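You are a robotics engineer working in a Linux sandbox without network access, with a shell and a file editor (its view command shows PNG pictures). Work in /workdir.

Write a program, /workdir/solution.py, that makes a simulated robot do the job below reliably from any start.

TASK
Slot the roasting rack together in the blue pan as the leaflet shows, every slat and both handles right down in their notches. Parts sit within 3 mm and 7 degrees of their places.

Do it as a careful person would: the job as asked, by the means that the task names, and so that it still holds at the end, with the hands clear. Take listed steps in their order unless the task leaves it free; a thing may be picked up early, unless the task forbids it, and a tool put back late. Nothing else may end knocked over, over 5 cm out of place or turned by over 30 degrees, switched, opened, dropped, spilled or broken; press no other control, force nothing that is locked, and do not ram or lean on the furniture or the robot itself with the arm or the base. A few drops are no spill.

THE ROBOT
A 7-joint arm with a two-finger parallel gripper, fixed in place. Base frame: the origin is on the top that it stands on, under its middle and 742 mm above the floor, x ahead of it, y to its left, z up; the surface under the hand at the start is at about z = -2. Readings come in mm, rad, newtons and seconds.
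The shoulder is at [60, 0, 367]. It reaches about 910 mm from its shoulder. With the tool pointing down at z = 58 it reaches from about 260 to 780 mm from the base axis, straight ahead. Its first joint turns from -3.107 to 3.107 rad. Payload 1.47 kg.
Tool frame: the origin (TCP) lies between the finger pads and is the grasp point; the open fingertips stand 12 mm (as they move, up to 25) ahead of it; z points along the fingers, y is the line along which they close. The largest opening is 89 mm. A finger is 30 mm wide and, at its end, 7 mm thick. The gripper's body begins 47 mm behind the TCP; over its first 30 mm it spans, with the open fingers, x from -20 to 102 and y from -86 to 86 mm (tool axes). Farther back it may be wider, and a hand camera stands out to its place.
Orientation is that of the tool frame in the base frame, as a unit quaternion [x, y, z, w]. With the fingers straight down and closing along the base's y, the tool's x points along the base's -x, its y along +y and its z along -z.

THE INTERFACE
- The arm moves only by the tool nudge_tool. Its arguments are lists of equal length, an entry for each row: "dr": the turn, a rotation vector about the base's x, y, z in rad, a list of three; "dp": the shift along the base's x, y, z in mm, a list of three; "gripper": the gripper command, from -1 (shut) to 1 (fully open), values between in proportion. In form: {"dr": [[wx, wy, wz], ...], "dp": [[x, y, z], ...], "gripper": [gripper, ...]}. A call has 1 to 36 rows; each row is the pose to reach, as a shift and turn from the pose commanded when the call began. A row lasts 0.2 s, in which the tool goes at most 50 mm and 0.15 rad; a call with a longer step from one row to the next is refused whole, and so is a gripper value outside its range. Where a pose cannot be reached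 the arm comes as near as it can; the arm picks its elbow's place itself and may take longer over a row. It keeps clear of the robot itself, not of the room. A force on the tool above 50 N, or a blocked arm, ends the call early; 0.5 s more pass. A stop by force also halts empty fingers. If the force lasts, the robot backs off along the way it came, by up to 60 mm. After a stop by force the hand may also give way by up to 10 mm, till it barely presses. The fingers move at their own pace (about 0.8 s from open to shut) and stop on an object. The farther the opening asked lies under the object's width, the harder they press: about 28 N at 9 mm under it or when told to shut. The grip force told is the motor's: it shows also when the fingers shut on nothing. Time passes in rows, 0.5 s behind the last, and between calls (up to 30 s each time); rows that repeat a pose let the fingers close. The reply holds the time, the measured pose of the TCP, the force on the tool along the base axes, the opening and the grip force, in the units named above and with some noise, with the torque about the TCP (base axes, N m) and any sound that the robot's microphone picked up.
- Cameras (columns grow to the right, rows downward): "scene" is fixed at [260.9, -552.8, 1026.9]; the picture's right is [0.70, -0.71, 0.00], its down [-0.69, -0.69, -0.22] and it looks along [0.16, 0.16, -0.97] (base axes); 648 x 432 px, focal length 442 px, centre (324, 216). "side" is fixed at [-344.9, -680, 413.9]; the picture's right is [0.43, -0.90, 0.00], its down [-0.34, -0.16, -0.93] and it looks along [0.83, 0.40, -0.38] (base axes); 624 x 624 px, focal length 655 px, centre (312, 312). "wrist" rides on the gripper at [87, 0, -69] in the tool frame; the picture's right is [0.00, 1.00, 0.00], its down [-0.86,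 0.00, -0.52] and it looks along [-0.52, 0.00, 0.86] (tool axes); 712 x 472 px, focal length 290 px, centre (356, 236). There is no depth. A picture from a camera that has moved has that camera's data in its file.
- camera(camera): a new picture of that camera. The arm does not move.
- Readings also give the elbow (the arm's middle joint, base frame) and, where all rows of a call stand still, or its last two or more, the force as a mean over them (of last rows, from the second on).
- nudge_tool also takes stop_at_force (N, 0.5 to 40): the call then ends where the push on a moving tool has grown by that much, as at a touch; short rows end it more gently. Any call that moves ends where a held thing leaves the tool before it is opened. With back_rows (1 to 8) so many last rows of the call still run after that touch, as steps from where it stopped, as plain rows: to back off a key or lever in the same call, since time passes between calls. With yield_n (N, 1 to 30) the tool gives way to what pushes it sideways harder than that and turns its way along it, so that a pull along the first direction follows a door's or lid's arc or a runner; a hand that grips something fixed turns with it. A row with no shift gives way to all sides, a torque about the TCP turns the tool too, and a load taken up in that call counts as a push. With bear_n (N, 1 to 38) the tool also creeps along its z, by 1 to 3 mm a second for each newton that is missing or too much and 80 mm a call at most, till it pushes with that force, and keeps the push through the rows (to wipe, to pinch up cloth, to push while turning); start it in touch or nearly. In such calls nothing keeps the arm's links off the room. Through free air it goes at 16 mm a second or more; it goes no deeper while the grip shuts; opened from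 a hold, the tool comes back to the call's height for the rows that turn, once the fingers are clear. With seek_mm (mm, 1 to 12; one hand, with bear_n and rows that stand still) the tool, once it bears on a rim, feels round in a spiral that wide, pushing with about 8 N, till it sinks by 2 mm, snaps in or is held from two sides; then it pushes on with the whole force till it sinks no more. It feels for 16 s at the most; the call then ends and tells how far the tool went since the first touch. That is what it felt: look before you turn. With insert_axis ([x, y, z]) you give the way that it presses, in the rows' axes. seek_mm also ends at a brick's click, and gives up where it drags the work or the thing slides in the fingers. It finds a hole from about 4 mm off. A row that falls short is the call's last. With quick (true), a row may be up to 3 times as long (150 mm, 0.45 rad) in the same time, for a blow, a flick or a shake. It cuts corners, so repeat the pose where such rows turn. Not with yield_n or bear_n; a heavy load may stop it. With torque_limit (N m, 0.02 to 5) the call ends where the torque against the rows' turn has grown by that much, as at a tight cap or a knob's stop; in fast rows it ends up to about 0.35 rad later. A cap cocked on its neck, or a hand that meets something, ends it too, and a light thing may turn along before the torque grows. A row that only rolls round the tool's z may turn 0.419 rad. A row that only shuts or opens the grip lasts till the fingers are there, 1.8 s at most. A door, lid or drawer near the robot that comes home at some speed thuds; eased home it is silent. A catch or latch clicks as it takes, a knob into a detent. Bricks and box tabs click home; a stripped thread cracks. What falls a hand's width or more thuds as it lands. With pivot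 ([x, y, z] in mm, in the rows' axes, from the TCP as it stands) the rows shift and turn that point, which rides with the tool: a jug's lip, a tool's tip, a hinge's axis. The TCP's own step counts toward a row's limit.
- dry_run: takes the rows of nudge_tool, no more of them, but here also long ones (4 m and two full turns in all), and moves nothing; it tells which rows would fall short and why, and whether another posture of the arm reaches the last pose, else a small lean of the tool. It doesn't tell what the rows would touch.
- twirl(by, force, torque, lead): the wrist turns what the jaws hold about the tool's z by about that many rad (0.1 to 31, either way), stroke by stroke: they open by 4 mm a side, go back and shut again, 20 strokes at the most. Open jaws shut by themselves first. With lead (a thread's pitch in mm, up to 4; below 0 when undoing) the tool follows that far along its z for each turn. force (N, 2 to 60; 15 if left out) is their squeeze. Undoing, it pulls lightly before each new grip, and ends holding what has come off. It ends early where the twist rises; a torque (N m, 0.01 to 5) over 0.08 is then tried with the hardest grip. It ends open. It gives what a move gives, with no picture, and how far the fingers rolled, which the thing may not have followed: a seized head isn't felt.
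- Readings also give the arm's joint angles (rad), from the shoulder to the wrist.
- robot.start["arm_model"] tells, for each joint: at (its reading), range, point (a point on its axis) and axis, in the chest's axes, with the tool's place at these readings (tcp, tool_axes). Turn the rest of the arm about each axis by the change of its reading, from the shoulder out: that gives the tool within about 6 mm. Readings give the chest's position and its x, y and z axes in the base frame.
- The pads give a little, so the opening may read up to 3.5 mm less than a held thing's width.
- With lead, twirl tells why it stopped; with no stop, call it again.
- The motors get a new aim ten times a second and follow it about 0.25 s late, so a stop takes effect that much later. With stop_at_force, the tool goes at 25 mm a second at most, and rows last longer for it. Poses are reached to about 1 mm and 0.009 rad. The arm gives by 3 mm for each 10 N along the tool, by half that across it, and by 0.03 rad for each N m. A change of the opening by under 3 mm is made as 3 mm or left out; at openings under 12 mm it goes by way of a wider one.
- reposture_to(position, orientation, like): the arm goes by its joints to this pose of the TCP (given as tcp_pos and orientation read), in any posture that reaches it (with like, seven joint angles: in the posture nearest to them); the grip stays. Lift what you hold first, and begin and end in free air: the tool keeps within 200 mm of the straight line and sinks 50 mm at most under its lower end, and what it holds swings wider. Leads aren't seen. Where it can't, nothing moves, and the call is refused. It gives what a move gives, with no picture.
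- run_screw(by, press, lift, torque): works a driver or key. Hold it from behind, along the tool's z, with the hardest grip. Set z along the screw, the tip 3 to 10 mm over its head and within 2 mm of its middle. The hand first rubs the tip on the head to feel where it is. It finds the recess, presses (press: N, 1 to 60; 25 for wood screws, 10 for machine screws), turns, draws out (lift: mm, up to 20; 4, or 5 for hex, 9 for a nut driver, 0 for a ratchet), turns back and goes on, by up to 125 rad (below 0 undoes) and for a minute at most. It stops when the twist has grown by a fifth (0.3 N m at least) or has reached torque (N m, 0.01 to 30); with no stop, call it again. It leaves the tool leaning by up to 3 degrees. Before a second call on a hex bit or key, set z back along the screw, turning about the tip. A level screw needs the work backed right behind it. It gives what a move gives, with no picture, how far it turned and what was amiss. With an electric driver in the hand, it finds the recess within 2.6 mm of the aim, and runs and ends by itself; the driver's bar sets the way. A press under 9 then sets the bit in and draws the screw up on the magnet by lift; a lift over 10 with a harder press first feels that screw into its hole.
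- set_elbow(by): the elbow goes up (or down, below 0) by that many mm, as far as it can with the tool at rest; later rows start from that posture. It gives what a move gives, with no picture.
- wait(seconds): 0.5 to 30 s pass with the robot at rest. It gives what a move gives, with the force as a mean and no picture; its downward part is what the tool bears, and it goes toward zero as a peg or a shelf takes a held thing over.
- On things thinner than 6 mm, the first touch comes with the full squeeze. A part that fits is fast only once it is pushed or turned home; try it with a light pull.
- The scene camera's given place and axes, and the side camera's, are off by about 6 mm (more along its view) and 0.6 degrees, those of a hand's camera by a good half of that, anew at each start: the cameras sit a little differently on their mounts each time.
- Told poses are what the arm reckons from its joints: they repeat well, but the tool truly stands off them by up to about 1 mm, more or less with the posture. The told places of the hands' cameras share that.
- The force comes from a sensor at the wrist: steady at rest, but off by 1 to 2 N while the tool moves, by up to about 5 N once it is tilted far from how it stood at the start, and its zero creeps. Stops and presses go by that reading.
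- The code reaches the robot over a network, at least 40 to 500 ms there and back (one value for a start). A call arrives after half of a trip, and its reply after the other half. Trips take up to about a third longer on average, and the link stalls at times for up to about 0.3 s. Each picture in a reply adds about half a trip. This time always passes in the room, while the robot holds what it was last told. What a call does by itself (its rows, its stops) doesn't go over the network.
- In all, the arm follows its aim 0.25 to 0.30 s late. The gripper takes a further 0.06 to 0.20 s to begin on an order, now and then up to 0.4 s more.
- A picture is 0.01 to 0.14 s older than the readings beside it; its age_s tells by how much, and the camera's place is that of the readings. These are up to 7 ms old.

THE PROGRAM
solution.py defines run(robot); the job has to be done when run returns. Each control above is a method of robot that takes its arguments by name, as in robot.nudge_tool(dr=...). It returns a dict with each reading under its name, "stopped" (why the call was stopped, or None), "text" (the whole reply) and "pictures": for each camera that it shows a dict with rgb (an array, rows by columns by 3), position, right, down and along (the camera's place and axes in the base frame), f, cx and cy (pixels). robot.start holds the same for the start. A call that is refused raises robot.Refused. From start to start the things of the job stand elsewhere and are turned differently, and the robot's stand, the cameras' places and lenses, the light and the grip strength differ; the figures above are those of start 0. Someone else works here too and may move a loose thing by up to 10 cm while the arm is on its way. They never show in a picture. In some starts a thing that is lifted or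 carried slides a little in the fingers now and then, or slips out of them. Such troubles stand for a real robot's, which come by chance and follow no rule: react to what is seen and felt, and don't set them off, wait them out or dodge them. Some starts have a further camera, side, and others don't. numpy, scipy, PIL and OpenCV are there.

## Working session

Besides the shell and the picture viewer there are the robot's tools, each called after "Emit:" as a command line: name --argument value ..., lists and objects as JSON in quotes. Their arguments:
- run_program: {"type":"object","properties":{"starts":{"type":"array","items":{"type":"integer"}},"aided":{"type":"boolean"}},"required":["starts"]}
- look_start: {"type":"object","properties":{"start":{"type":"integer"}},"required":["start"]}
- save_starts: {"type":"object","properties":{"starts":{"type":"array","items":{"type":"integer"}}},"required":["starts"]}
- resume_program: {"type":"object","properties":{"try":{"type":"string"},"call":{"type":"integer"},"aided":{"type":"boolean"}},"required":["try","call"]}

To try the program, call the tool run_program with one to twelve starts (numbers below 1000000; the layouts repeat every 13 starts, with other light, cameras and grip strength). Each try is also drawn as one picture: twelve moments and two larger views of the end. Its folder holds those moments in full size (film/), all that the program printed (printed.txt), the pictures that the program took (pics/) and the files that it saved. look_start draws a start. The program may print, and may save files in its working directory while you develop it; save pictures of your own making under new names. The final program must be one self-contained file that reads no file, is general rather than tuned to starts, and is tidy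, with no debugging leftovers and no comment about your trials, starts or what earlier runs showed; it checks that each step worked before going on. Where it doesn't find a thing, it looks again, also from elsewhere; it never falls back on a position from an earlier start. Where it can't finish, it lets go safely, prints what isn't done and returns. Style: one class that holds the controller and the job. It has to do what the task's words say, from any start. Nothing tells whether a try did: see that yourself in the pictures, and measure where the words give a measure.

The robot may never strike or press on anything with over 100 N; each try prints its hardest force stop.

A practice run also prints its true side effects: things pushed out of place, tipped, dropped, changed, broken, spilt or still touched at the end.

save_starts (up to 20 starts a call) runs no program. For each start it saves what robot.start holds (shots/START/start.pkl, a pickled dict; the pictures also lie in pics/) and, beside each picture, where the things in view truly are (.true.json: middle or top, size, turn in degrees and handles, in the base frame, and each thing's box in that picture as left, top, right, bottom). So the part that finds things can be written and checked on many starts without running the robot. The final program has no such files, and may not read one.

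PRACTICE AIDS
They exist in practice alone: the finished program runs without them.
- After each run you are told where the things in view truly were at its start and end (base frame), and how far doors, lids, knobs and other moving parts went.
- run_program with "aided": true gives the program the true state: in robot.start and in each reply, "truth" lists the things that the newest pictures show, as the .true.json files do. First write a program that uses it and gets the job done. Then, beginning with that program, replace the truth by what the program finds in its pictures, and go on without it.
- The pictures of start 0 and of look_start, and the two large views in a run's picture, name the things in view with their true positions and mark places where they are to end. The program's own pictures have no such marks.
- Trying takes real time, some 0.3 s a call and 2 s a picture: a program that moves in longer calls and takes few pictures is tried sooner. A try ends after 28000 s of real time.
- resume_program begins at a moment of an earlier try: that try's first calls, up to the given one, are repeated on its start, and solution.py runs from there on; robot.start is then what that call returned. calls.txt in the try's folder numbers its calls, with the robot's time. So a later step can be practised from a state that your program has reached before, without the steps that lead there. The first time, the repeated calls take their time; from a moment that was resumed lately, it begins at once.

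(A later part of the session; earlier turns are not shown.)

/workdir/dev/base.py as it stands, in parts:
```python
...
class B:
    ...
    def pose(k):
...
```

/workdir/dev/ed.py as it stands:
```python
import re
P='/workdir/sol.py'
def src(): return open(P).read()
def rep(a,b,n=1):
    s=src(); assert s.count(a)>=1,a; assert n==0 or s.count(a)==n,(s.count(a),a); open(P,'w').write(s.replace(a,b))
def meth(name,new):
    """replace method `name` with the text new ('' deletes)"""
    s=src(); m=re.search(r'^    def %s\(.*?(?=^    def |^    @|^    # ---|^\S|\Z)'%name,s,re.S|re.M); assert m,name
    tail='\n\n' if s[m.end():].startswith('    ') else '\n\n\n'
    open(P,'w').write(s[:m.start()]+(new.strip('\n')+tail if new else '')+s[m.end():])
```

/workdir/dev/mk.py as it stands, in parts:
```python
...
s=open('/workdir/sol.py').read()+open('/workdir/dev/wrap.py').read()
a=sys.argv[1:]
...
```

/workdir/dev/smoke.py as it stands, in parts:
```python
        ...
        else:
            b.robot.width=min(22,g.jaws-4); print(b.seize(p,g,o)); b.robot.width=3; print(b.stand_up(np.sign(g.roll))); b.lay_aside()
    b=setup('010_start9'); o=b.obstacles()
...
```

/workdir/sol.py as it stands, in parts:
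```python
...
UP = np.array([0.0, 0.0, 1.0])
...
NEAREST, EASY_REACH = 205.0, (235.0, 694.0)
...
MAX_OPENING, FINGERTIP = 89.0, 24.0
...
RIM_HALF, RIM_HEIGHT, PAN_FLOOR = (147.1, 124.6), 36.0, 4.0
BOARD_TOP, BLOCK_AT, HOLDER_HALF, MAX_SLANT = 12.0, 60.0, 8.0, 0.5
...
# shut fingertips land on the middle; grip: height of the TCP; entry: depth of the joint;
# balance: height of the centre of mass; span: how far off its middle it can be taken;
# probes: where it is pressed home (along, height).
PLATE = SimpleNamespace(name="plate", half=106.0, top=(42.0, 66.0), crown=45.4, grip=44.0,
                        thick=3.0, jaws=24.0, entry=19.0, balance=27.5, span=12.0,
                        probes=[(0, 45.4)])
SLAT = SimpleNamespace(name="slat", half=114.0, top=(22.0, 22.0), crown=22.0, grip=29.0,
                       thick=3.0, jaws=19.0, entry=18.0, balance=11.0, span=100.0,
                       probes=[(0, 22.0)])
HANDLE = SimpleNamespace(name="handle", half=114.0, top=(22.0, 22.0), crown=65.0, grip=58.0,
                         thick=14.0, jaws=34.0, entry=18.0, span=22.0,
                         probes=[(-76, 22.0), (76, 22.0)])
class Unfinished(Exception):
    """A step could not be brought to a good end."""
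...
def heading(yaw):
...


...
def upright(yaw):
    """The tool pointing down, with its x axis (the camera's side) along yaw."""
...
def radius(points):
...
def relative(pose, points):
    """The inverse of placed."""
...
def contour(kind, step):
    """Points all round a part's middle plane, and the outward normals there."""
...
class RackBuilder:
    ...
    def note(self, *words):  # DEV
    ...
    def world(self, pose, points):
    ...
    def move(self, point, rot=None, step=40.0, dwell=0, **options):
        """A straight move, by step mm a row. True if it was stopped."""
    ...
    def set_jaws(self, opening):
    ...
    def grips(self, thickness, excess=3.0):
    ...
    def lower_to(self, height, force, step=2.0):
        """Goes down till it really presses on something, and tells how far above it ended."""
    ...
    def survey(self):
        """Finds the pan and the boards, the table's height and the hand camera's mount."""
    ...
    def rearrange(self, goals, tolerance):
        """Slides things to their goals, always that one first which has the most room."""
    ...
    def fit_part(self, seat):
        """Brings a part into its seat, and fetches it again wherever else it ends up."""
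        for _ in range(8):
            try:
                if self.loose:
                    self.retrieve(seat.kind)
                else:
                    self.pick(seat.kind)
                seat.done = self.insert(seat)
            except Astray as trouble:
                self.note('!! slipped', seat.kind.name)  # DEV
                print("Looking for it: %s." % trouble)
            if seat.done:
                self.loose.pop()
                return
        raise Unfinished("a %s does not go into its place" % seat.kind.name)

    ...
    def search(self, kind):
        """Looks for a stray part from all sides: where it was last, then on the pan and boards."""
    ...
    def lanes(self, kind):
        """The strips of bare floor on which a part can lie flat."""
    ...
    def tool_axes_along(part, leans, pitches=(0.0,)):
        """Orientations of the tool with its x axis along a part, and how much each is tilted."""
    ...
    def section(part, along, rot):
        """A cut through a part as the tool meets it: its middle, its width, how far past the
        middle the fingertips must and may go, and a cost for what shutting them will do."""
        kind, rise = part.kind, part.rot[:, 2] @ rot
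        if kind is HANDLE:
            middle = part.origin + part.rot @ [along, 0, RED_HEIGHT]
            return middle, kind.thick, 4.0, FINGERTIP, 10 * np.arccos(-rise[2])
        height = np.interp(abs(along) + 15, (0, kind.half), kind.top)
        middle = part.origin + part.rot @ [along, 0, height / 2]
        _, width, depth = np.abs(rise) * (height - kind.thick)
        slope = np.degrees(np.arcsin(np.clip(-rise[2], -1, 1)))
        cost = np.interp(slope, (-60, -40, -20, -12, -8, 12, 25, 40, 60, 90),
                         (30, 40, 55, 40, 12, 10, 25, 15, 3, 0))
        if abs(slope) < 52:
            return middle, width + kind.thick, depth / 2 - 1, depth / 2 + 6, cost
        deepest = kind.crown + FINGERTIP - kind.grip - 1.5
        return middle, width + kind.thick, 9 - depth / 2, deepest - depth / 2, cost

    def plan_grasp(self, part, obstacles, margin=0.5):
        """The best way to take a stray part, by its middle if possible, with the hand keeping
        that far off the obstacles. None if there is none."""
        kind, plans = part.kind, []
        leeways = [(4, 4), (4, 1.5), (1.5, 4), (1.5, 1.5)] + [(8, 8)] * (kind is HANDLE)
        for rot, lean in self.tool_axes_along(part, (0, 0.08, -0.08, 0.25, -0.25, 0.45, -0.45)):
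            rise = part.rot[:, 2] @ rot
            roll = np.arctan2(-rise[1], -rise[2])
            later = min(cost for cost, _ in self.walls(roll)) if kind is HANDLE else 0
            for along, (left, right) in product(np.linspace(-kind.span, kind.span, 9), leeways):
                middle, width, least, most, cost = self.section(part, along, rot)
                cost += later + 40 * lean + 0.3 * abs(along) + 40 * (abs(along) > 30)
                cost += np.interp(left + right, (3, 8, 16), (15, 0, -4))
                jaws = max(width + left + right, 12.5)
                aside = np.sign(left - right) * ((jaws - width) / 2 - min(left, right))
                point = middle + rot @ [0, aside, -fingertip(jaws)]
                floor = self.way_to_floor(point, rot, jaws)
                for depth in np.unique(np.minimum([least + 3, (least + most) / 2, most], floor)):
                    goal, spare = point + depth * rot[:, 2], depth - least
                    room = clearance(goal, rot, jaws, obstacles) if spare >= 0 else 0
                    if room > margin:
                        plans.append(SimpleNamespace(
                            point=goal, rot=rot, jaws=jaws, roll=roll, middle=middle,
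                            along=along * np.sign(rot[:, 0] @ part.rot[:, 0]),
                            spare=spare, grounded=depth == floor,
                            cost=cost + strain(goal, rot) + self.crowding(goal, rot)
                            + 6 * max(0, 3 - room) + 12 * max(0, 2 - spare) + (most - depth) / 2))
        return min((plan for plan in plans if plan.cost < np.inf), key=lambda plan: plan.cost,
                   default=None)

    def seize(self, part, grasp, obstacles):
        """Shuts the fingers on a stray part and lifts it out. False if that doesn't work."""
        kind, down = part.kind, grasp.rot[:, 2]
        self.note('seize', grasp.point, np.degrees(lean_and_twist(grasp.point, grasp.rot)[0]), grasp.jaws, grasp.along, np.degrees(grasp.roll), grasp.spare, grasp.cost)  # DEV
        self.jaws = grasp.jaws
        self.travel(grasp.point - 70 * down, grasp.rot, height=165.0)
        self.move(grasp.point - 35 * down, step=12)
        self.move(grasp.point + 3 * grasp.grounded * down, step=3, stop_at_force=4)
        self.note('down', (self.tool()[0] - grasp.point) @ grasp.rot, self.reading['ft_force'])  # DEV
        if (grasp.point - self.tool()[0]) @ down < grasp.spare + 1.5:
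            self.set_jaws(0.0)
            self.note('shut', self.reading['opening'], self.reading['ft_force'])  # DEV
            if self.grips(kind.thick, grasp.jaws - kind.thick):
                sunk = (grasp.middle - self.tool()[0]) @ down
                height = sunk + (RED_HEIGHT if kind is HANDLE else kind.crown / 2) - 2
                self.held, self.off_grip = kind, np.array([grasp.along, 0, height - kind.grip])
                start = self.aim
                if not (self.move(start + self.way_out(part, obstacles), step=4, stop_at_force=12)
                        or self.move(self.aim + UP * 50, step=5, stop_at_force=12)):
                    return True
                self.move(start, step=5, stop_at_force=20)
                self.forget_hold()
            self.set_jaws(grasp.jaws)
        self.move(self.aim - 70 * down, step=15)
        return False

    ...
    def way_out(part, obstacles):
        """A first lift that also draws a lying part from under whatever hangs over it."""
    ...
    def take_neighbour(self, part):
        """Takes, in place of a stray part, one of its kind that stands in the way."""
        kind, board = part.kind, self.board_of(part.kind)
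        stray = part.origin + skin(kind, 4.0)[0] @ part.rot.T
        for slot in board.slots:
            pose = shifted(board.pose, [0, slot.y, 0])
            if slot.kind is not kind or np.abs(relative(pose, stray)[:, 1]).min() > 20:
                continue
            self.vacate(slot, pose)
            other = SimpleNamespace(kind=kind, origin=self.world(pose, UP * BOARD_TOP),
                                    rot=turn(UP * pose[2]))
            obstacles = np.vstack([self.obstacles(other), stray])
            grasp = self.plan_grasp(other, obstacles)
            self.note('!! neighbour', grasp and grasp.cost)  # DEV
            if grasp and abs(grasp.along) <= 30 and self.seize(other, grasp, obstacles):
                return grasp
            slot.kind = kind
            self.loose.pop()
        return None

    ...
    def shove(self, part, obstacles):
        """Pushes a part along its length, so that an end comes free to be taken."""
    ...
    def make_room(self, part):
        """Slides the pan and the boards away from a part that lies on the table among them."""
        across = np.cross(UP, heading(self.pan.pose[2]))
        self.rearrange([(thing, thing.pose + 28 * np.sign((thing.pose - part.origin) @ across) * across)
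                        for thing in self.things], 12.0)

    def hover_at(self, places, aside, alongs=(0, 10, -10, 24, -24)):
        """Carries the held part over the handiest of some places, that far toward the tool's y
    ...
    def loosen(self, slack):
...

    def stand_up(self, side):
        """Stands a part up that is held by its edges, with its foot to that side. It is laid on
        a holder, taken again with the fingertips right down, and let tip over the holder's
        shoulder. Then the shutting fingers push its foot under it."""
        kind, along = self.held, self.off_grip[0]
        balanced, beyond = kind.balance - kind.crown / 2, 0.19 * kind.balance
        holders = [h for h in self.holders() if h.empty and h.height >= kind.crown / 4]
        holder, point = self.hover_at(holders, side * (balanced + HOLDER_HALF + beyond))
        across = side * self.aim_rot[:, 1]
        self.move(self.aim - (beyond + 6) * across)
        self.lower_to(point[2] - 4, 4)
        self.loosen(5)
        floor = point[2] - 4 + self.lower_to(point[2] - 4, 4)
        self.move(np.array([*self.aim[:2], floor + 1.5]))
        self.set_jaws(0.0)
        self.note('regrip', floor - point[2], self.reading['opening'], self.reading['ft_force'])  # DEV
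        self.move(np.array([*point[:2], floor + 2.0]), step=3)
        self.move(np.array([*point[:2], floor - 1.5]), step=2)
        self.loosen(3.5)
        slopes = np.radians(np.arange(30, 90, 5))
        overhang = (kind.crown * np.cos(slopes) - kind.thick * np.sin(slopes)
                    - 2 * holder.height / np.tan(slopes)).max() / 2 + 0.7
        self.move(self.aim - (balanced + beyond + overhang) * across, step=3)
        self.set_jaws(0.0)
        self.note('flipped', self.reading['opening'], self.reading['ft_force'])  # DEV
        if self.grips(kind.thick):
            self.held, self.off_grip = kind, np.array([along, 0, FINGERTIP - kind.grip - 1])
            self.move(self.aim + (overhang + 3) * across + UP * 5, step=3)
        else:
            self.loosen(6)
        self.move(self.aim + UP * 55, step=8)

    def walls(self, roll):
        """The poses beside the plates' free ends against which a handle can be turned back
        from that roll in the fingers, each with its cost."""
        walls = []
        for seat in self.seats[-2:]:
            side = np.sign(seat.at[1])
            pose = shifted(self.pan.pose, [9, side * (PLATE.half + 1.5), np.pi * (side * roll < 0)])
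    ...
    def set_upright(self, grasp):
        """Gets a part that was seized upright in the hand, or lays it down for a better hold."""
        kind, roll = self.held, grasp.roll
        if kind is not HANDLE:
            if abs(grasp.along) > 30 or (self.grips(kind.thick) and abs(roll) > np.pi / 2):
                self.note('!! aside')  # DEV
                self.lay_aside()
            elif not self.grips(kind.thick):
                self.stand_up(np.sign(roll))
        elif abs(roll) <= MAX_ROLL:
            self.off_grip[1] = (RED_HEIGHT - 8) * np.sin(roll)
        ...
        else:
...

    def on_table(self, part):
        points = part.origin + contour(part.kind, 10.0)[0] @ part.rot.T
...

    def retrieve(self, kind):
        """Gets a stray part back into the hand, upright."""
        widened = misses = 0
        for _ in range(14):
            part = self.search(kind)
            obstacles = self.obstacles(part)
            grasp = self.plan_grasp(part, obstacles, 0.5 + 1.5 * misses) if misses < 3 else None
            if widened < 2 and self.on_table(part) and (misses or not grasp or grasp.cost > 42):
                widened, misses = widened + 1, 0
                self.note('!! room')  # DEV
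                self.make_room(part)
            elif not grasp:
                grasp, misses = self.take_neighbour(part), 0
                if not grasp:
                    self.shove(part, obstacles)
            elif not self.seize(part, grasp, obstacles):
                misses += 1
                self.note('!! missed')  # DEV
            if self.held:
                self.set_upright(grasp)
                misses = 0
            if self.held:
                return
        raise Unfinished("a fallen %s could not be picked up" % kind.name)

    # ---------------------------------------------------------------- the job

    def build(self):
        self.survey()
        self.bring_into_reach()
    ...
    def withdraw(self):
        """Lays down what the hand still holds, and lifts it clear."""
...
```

```bash
cd /workdir && cat > dev/p.py <<'E'
from ed import *
rep('''span: how far off its middle it can be taken;
# probes''','''stations: how far off its middle it may be taken;
# probes''')
rep('balance=27.5, span=12.0,','balance=27.5, stations=(72, 92),')
rep('balance=11.0, span=100.0,','balance=11.0, stations=(25, 50, 75, 100),')
rep('entry=18.0, span=22.0,','entry=18.0, stations=(8, 15, 22),')
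rep('''    def plan_grasp(self, part, obstacles, margin=0.5):''','''    def heights_of(self, part):
        """How high a stray part's outline is above the table."""
        return contour(part.kind, 10.0)[0] @ part.rot[2] + part.origin[2] - self.table

    def plan_grasp(self, part, obstacles, margin=0.5):''')
rep('''        for rot, lean in self.tool_axes_along(part, (0, 0.08, -0.08, 0.25, -0.25, 0.45, -0.45)):
''','''        stations = [0.0]
        if kind is not PLATE or self.heights_of(part).max() > BOARD_TOP:
            stations += [side * station for station in kind.stations for side in (1, -1)]
        for rot, lean in self.tool_axes_along(part, (0, 0.08, -0.08, 0.25, -0.25, 0.45, -0.45)):
''')
rep('product(np.linspace(-kind.span, kind.span, 9), leeways)','product(stations, leeways)')
rep('return middle, width + kind.thick, 9 - depth / 2, deepest','return middle, width + kind.thick, 6 - depth / 2, deepest')
rep('''                start = self.aim
                if not (self.move(start + self.way_out(part, obstacles), step=4, stop_at_force=12)
                        or self.move(self.aim + UP * 50, step=5, stop_at_force=12)):
''','''                start, lift = self.aim, 10 if kind is PLATE and grasp.by_end else 50
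                if not (self.move(start + self.way_out(part, obstacles), step=4, stop_at_force=12)
                        or self.move(self.aim + UP * lift, step=5, stop_at_force=12)):
''')
rep('''                            spare=spare, grounded=depth == floor,
''','''                            by_end=abs(along) > 30, spare=spare, grounded=depth == floor,
''')
rep('''            grasp = self.plan_grasp(other, obstacles)
''','''            grasp = self.plan_grasp(other, obstacles, margin=-1.5)
''')
rep('if grasp and abs(grasp.along) <= 30 and self.seize','if grasp and not grasp.by_end and self.seize')
rep('''        across = np.cross(UP, heading(self.pan.pose[2]))
        self.rearrange([(thing, thing.pose + 28 * np.sign((thing.pose - part.origin) @ across) * across)
                        for thing in self.things], 12.0)''','''        row = (self.plate_board.pose - self.slat_board.pose) * [1, 1, 0]
        row *= 30 / np.linalg.norm(row)
        self.rearrange([(thing, thing.pose + np.sign((thing.pose - part.origin) @ row) * row)
                        for thing in self.things], 12.0)''')
rep('''    def stand_up(self, side):''','''    def tug(self, side):
        """Drags a plate by one end, with its foot to that side, onto the nearest free place. It
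        is too heavy to be lifted like this."""
        places = [holder for holder in self.holders()[:-2] if holder.empty] + self.lanes(PLATE)
        place = min(places, key=lambda place: np.linalg.norm((place.pose - self.loose[-1])[:2]))
        yaw = place.pose[2] + np.pi * (heading(place.pose[2]) @ self.aim_rot[:, 0] < 0)
        goal = self.world([*place.pose[:2], yaw],
                          [self.off_grip[0], 5 * side, place.floor + FINGERTIP + 55])
        if not self.move(self.aim + (goal - self.aim) * [0.25, 0.25, 1], step=4, stop_at_force=8):
            self.move(goal, upright(yaw), step=4, stop_at_force=6)
        self.note('!! tug', self.reading['opening'], self.reading['ft_force'], goal - self.aim)  # DEV
        self.lower_to(goal[2] - 45, 3)
        self.loosen(6)
        self.move(self.aim + UP * 60, step=12)

    def stand_up(self, side):''')
meth('stand_up','''
    def stand_up(self, side):
        """Stands a part up that is held by its edges, with its foot to that side. It is laid on
        a holder, taken again with the fingertips right down, and let tip over the holder's
        shoulder. Then one finger pushes its foot under it while the other closes in."""
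        kind, along = self.held, self.off_grip[0]
        tipping = 1.19 * kind.balance - kind.crown / 2
        holders = [h for h in self.holders() if h.empty and h.height >= kind.crown / 4]
        holder, point = self.hover_at(holders, side * (HOLDER_HALF + tipping))
        across = side * self.aim_rot[:, 1]
        self.move(self.aim - (0.19 * kind.balance + 7) * across)
        self.lower_to(point[2] - 4, 4)
        self.loosen(5)
        point[2] += self.lower_to(point[2] - 4, 4) - 4
        self.move(np.array([*self.aim[:2], point[2] + 1.0]))
        self.set_jaws(0.0)
        self.note('regrip', self.reading['opening'], self.reading['ft_force'])  # DEV
        if self.grips(kind.crown):
            self.move(point + UP * 1.5, step=3)
            self.loosen(3.5)
            self.move(self.aim + 3 * across)
            self.move(self.aim - UP * 2.5, step=1.5)
            slopes = np.radians([48, 55, 68, 78, 85])
            behind = holder.height / np.tan(slopes)
            overhang = np.maximum(kind.crown * np.cos(slopes) - behind, 3) + 3
            for near, far in zip(behind[1:] + kind.thick, overhang):
                self.jaws = max(near + far, 12.5)
                self.move(point - UP * 0.5 + (near - self.jaws / 2 - tipping) * across, step=2)
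            self.jaws = 0.0
            self.move(point + (1 - tipping) * across, dwell=3)
        self.note('flipped', self.reading['opening'], self.reading['ft_force'])  # DEV
        if self.grips(kind.thick):
            self.held, self.off_grip = kind, np.array([along, 0, FINGERTIP - kind.grip - 1])
            self.move(self.aim + 3 * across + UP * 5, step=3)
        else:
            self.loosen(6)
        self.move(self.aim + UP * 55, step=8)
''')
rep('''        if kind is not HANDLE:
            if abs(grasp.along) > 30 or (''','''        if kind is PLATE and grasp.by_end:
            self.tug(np.sign(roll))
        elif kind is not HANDLE:
            if grasp.by_end or (''')
meth('on_table','''
    def among_things(self, part):
        """Whether a stray part touches the table, within reach."""
        in_pan = (np.abs(relative(self.pan.pose, part.origin)[:2]) < RIM_HALF).all()
        return (self.heights_of(part).min() < 7 and not in_pan
                and radius(self.loose[-1]) < EASY_REACH[1])
''')
meth('retrieve','''
    def retrieve(self, kind):
        """Gets a stray part back into the hand, upright."""
        widened = misses = 0
        for _ in range(14):
            part = self.search(kind)
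            obstacles = self.obstacles(part)
            grasp = self.plan_grasp(part, obstacles, 0.5 + 1.5 * misses) if misses < 3 else None
            awkward = not grasp or grasp.by_end
            instead = awkward and self.take_neighbour(part)
            if instead:
                self.set_upright(instead)
            elif widened < 2 and self.among_things(part) and (awkward or misses or grasp.cost > 42):
                widened, misses = widened + 1, 0
                self.note('!! room')  # DEV
                self.make_room(part)
            elif not grasp:
                misses = 0
                self.shove(part, obstacles)
            elif self.seize(part, grasp, obstacles):
                misses = 0
                self.set_upright(grasp)
            else:
                misses += 1
                self.note('!! missed')  # DEV
            if self.held:
                return
        raise Unfinished("a fallen %s could not be picked up" % kind.name)
''')
E
cd dev && python3 p.py && cd .. && python3 dev/smoke.py 2>&1 | sed 's/np.float64//g' | grep -v -E "^(True|None)" | cut -c1-100; grep -H SEARCH runs/022_start{23,24,25,26,27,28}/log.txt runs/020_start{10,14}/log.txt | grep plate | awk '{print $1,$2}' | tr '\n' ' ' | sed 's|runs/||g; s|/log.txt:||g'
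cat > dev/two.py <<'E'
def ENTRY(d):
    d.survey()
    todo=[s for s in d.seats if not s.done]
    d.fit_part(todo[0])
    if d.loose: d.fit_part(todo[1])
    d.withdraw()
E
python3 dev/mk.py 022_start24 99 022_start25 93 022_start26 69 022_start27 69 022_start28 117 dev/two.py
```

```text
slat ((22.221061013710774), (-0.0), (27.499999999999996), (-1.5707963267948963))
slat None
3.432640790939331
slat None
2.8231141567230225
slat ((20.725417545540086), (-0.0), (26.56388884149084), (-0.9599310885968814))
slat ((46.20736062755667), (-0.0), (26.56388884149084), (2.181661564992912))
plate None
nb None
plate ((15.986570952026879), (0.0), (53.39622641509435), (-1.5707963267948963))
plate ((15.98663465524812), (0.0), (53.39622641509435), (1.5707963267948963))
plate None
nb namespace(point=array([201.052, 689.122,  72.027]), rot=array([[ 0.988, -0.153,  0.   ],
       [-0.153, -0.988,  0.   ],
       [ 0.   ,  0.   , -1.   ]]), jaws=12.5, roll=(-0.0), middle=array([200.556, 685.91 ,  35.198])
handle ((38.62458255101377), (-0.0), 30.0, (1.7104226669544431))
handle ((36.529271638418294), (0.0), 30.0, (1.7104226669544431))
022_start23 69 022_start23 99 022_start23 129 022_start24 69 022_start24 99 022_start25 93 022_start25 140 022_start25 187 022_start25 200 022_start26 69 022_start27 69 022_start27 82 022_start27 103 022_start27 124 022_start27 161 022_start27 178 022_start27 199 022_start27 220 022_start27 233 022_start28 117 022_start28 138 022_start28 159 020_start10 69 020_start10 82 020_start10 97 020_start14 69 020_start14 82 020_start14 94 020_start14 108 020_start14 122 020_start14 136 020_start14 150 020_start14 164 020_start14 178 020_start14 192 020_start14 206 020_start14 220 
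```

```bash
cd /workdir && cat > dev/p.py <<'E'
from ed import *
rep('''                self.jaws = max(near + far, 12.5)
                self.move(point - UP * 0.5 + (near - self.jaws / 2 - tipping) * across, step=2)
''','''                jaws = max(near + far, 12.5)
                self.move(point - UP * 0.5 + (near - jaws / 2 - tipping) * across, step=2)
                self.set_jaws(jaws)
''')
E
cd dev && python3 p.py && cd .. && python3 dev/mk.py 022_start24 99 022_start25 93 022_start26 69 022_start27 69 022_start28 117 dev/two.py
```

```text
(no output)
```

Emit:
resume_program --try "022_start26" --call 69 --aided true

```text
start 26: the program ran to its end; ended at 384 s after 105 calls; force stops 0; side effects: none; picture: runs/023_start26/film.png
truly, at the start (base frame, mm): blue roasting pan middle [456.0, -351.0, 12.0], turned -10.0 degrees; notched plate middle [772.0, -345.0, 39.0], turned 87.0 degrees; notched plate middle [821.0, -348.0, 39.0], turned 87.0 degrees; red lifting handle middle [672.0, -341.0, 38.0], turned 87.0 degrees; steel slat middle [43.0, -311.0, 17.0], turned 93.0 degrees; steel slat middle [74.0, -309.0, 17.0], turned 93.0 degrees; steel slat middle [105.0, -307.0, 17.0], turned 93.0 degrees; steel slat middle [136.0, -306.0, 17.0], turned 93.0 degrees; steel slat middle [167.0, -304.0, 17.0], turned 93.0 degrees; steel slat middle [198.0, -303.0, 17.0], turned 93.0 degrees; steel slat middle [229.0, -301.0, 17.0], turned 93.0 degrees; red lifting handle middle [722.0, -343.0, 38.0], turned 87.0 degrees; rack leaflet middle [490.0, -50.0, 126.0], turned -1.0 degrees; plate board middle [747.0, -344.0, 6.0], turned -3.0 degrees; slat board middle [136.0, -306.0, 4.0], turned 3.0 degrees
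truly, at the end (base frame, mm): blue roasting pan middle [326.0, -291.0, 12.0], turned -11.0 degrees; notched plate middle [419.0, -308.0, 31.0], turned 79.0 degrees; notched plate middle [232.0, -274.0, 31.0], turned 80.0 degrees; red lifting handle middle [541.0, -293.0, 38.0], turned 87.0 degrees; steel slat middle [-121.0, -319.0, 17.0], turned 93.0 degrees; steel slat middle [-90.0, -318.0, 17.0], turned 93.0 degrees; steel slat middle [-59.0, -317.0, 17.0], turned 93.0 degrees; steel slat middle [-28.0, -315.0, 17.0], turned 93.0 degrees; steel slat middle [3.0, -314.0, 17.0], turned 93.0 degrees; steel slat middle [34.0, -312.0, 17.0], turned 93.0 degrees; steel slat middle [65.0, -311.0, 17.0], turned 93.0 degrees; red lifting handle middle [594.0, -297.0, 38.0], turned 87.0 degrees; plate board middle [618.0, -298.0, 6.0], turned -3.0 degrees; rack leaflet middle [490.0, -50.0, 126.0], turned -1.0 degrees
calls 105 clock 383.8 cpu 53 | !! neighbour 33.39; !! wiggle 3.00 12.10 11.40; !! wiggle 5.00 11.40 2.00; !! slipped plate
```

Emit:
resume_program --try "022_start28" --call 117 --aided true

```text
start 28: the program ran to its end; ended at 252 s after 9 calls; force stops 0; side effects: none; picture: runs/024_start28/film.png
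truly, at the start (base frame, mm): blue roasting pan middle [396.0, 463.0, 14.0], turned 76.0 degrees; notched plate middle [407.0, 795.0, 41.0], turned 179.0 degrees; notched plate middle [408.0, 845.0, 41.0], turned 179.0 degrees; red lifting handle middle [405.0, 695.0, 41.0], turned 179.0 degrees; steel slat middle [338.0, 57.0, 19.0], turned 175.0 degrees; steel slat middle [341.0, 88.0, 19.0], turned 175.0 degrees; steel slat middle [344.0, 119.0, 19.0], turned 175.0 degrees; steel slat middle [346.0, 150.0, 19.0], turned 175.0 degrees; steel slat middle [349.0, 180.0, 19.0], turned 175.0 degrees; steel slat middle [352.0, 211.0, 19.0], turned 175.0 degrees; steel slat middle [355.0, 242.0, 19.0], turned 175.0 degrees; red lifting handle middle [406.0, 745.0, 41.0], turned 179.0 degrees; slat board middle [346.0, 150.0, 6.0], turned 85.0 degrees
truly, at the end (base frame, mm): blue roasting pan middle [400.0, 288.0, 14.0], turned 76.0 degrees; notched plate middle [423.0, 380.0, 33.0], turned 166.0 degrees; notched plate middle [320.0, 694.0, 7.0], turned 177.0 degrees; red lifting handle middle [303.0, 502.0, 41.0], turned 177.0 degrees; steel slat middle [293.0, -73.0, 19.0], turned 175.0 degrees; steel slat middle [295.0, -42.0, 19.0], turned 175.0 degrees; steel slat middle [298.0, -11.0, 19.0], turned 175.0 degrees; steel slat middle [290.0, 20.0, 19.0], turned 175.0 degrees; steel slat middle [303.0, 51.0, 19.0], turned 175.0 degrees; steel slat middle [306.0, 82.0, 19.0], turned 175.0 degrees; steel slat middle [309.0, 112.0, 19.0], turned 175.0 degrees; red lifting handle middle [307.0, 552.0, 41.0], turned 177.0 degrees; plate board middle [308.0, 577.0, 8.0], turned 87.0 degrees; rack leaflet middle [48.0, 436.0, 129.0], turned 93.0 degrees; blue napkin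 middle [412.0, 1063.0, 16.0], its own corners [[367.0, 961.0, -3.0], [323.0, 1078.0, -2.0], [507.0, 1135.0, -2.0], [429.0, 1071.0, 40.0]], 24% lying open
Traceback (most recent call last):
  File "solution.py", line 1988, in run
    ENTRY(d)
    ~~~~~^^^
  File "solution.py", line 2004, in ENTRY
    d.fit_part(todo[0])
    ~~~~~~~~~~^^^^^^^^^
  File "solution.py", line 1941, in fit_part
    return super().fit_part(seat)
           ~~~~~~~~~~~~~~~~^^^^^^
  File "solution.py", line 1147, in fit_part
    self.retrieve(seat.kind)
    ~~~~~~~~~~~~~^^^^^^^^^^^
  File "solution.py", line 1786, in retrieve
    self.shove(part, obstacles)
    ~~~~~~~~~~^^^^^^^^^^^^^^^^^
  File "solution.py", line 1590, in shove
    raise Unfinished("the fingers cannot get at a fallen %s" % part.kind.name)
<run_path>.Unfinished: the fingers cannot get at a fallen plate

calls 9 clock 251.4 cpu 17 |
```

Emit:
resume_program --try "022_start27" --call 69 --aided true

```text
start 27: the program ran to its end; ended at 457 s after 149 calls; force stops 0; side effects: none; picture: runs/025_start27/film.png
truly, at the start (base frame, mm): blue roasting pan middle [279.0, -357.0, 11.0], turned 95.0 degrees; notched plate middle [345.0, -6.0, 38.0], turned 171.0 degrees; notched plate middle [353.0, 43.0, 38.0], turned 171.0 degrees; red lifting handle middle [329.0, -105.0, 37.0], turned 171.0 degrees; steel slat middle [283.0, -745.0, 16.0], turned 178.0 degrees; steel slat middle [284.0, -714.0, 16.0], turned 178.0 degrees; steel slat middle [285.0, -683.0, 16.0], turned 178.0 degrees; steel slat middle [287.0, -652.0, 16.0], turned 178.0 degrees; steel slat middle [288.0, -621.0, 16.0], turned 178.0 degrees; steel slat middle [289.0, -590.0, 16.0], turned 178.0 degrees; steel slat middle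 [291.0, -560.0, 16.0], turned 178.0 degrees; red lifting handle middle [337.0, -55.0, 37.0], turned 171.0 degrees; rack leaflet middle [11.0, -369.0, 126.0], turned 86.0 degrees
truly, at the end (base frame, mm): blue roasting pan middle [278.0, -320.0, 11.0], turned 93.0 degrees; notched plate middle [194.0, 50.0, 7.0], turned 156.0 degrees; notched plate middle [273.0, -225.0, 30.0], turned -177.0 degrees; red lifting handle middle [331.0, -110.0, 37.0], turned 169.0 degrees; steel slat middle [256.0, -716.0, 16.0], turned 177.0 degrees; steel slat middle [258.0, -685.0, 16.0], turned 177.0 degrees; steel slat middle [261.0, -654.0, 16.0], turned 177.0 degrees; steel slat middle [244.0, -622.0, 16.0], turned 177.0 degrees; steel slat middle [263.0, -592.0, 16.0], turned 177.0 degrees; steel slat middle [265.0, -561.0, 16.0], turned 177.0 degrees; steel slat middle [267.0, -530.0, 16.0], turned 177.0 degrees; red lifting handle middle [326.0, -59.0, 37.0], turned 169.0 degrees; blue napkin middle [311.0, 263.0, 12.0], its own corners [[270.0, 159.0, -7.0], [221.0, 274.0, -6.0], [402.0, 339.0, -5.0], [327.0, 272.0, 37.0]], 24% lying open; plate board middle [344.0, -35.0, 5.0], turned 79.0 degrees
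Traceback (most recent call last):
  File "solution.py", line 1988, in run
    ENTRY(d)
    ~~~~~^^^
  File "solution.py", line 2005, in ENTRY
    if d.loose: d.fit_part(todo[1])
                ~~~~~~~~~~^^^^^^^^^
  File "solution.py", line 1941, in fit_part
    return super().fit_part(seat)
           ~~~~~~~~~~~~~~~~^^^^^^
  File "solution.py", line 1147, in fit_part
    self.retrieve(seat.kind)
    ~~~~~~~~~~~~~^^^^^^^^^^^
  File "solution.py", line 1786, in retrieve
    self.shove(part, obstacles)
    ~~~~~~~~~~^^^^^^^^^^^^^^^^^
  File "solution.py", line 1590, in shove
    raise Unfinished("the fingers cannot get at a fallen %s" % part.kind.name)
<run_path>.Unfinished: the fingers cannot get at a fallen plate

calls 149 clock 457.1 cpu 82 | !! shove [-99.00 0.00 -0.25] 50.44; !! neighbour 0.97; !! wiggle 3.00 2.30 1.80; !! room; !! room
```

```bash
cd /workdir && wc -l sol.py && ls dev runs 2>/dev/null | head -100
```

```text
1843 sol.py
dev:
base.py
bench.py
cal1.py
cal2.py
data.py
drop.py
e1.py
e2.py
e3.py
e4.py
e9.py
ed.py
fin.py
geo.py
ht.py
lg
loc.py
mk.py
off.py
one.py
p.py
pic.py
q.py
sheet.py
show.py
smoke.py
sol_v1.py
sol_v2.py
sol_v3.py
sol_v4.py
sol_v5.py
t.py
t2.py
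t3.py
t4.py
tr.py
two.py
where.py
wrap.py
x.py
x2.npy

runs:
002_start0
003_start2
005_start2
006_start0
006_start1
006_start5
006_start7
006_start8
006_start9
007_start0
007_start2
008_start0
008_start2
008_start3
008_start5
008_start8
008_start9
009_start0
009_start1
009_start2
009_start4
009_start5
009_start7
009_start8
009_start9
010_start10
010_start11
010_start12
010_start13
010_start14
010_start15
010_start17
010_start18
010_start21
010_start6
010_start7
010_start9
011_start10
012_start10
013_start10
014_start10
015_start10
016_start0
016_start1
016_start2
016_start3
016_start4
016_start5
016_start6
016_start7
017_start4
018_start4
019_start4
020_start10
020_start11
020_start12
```

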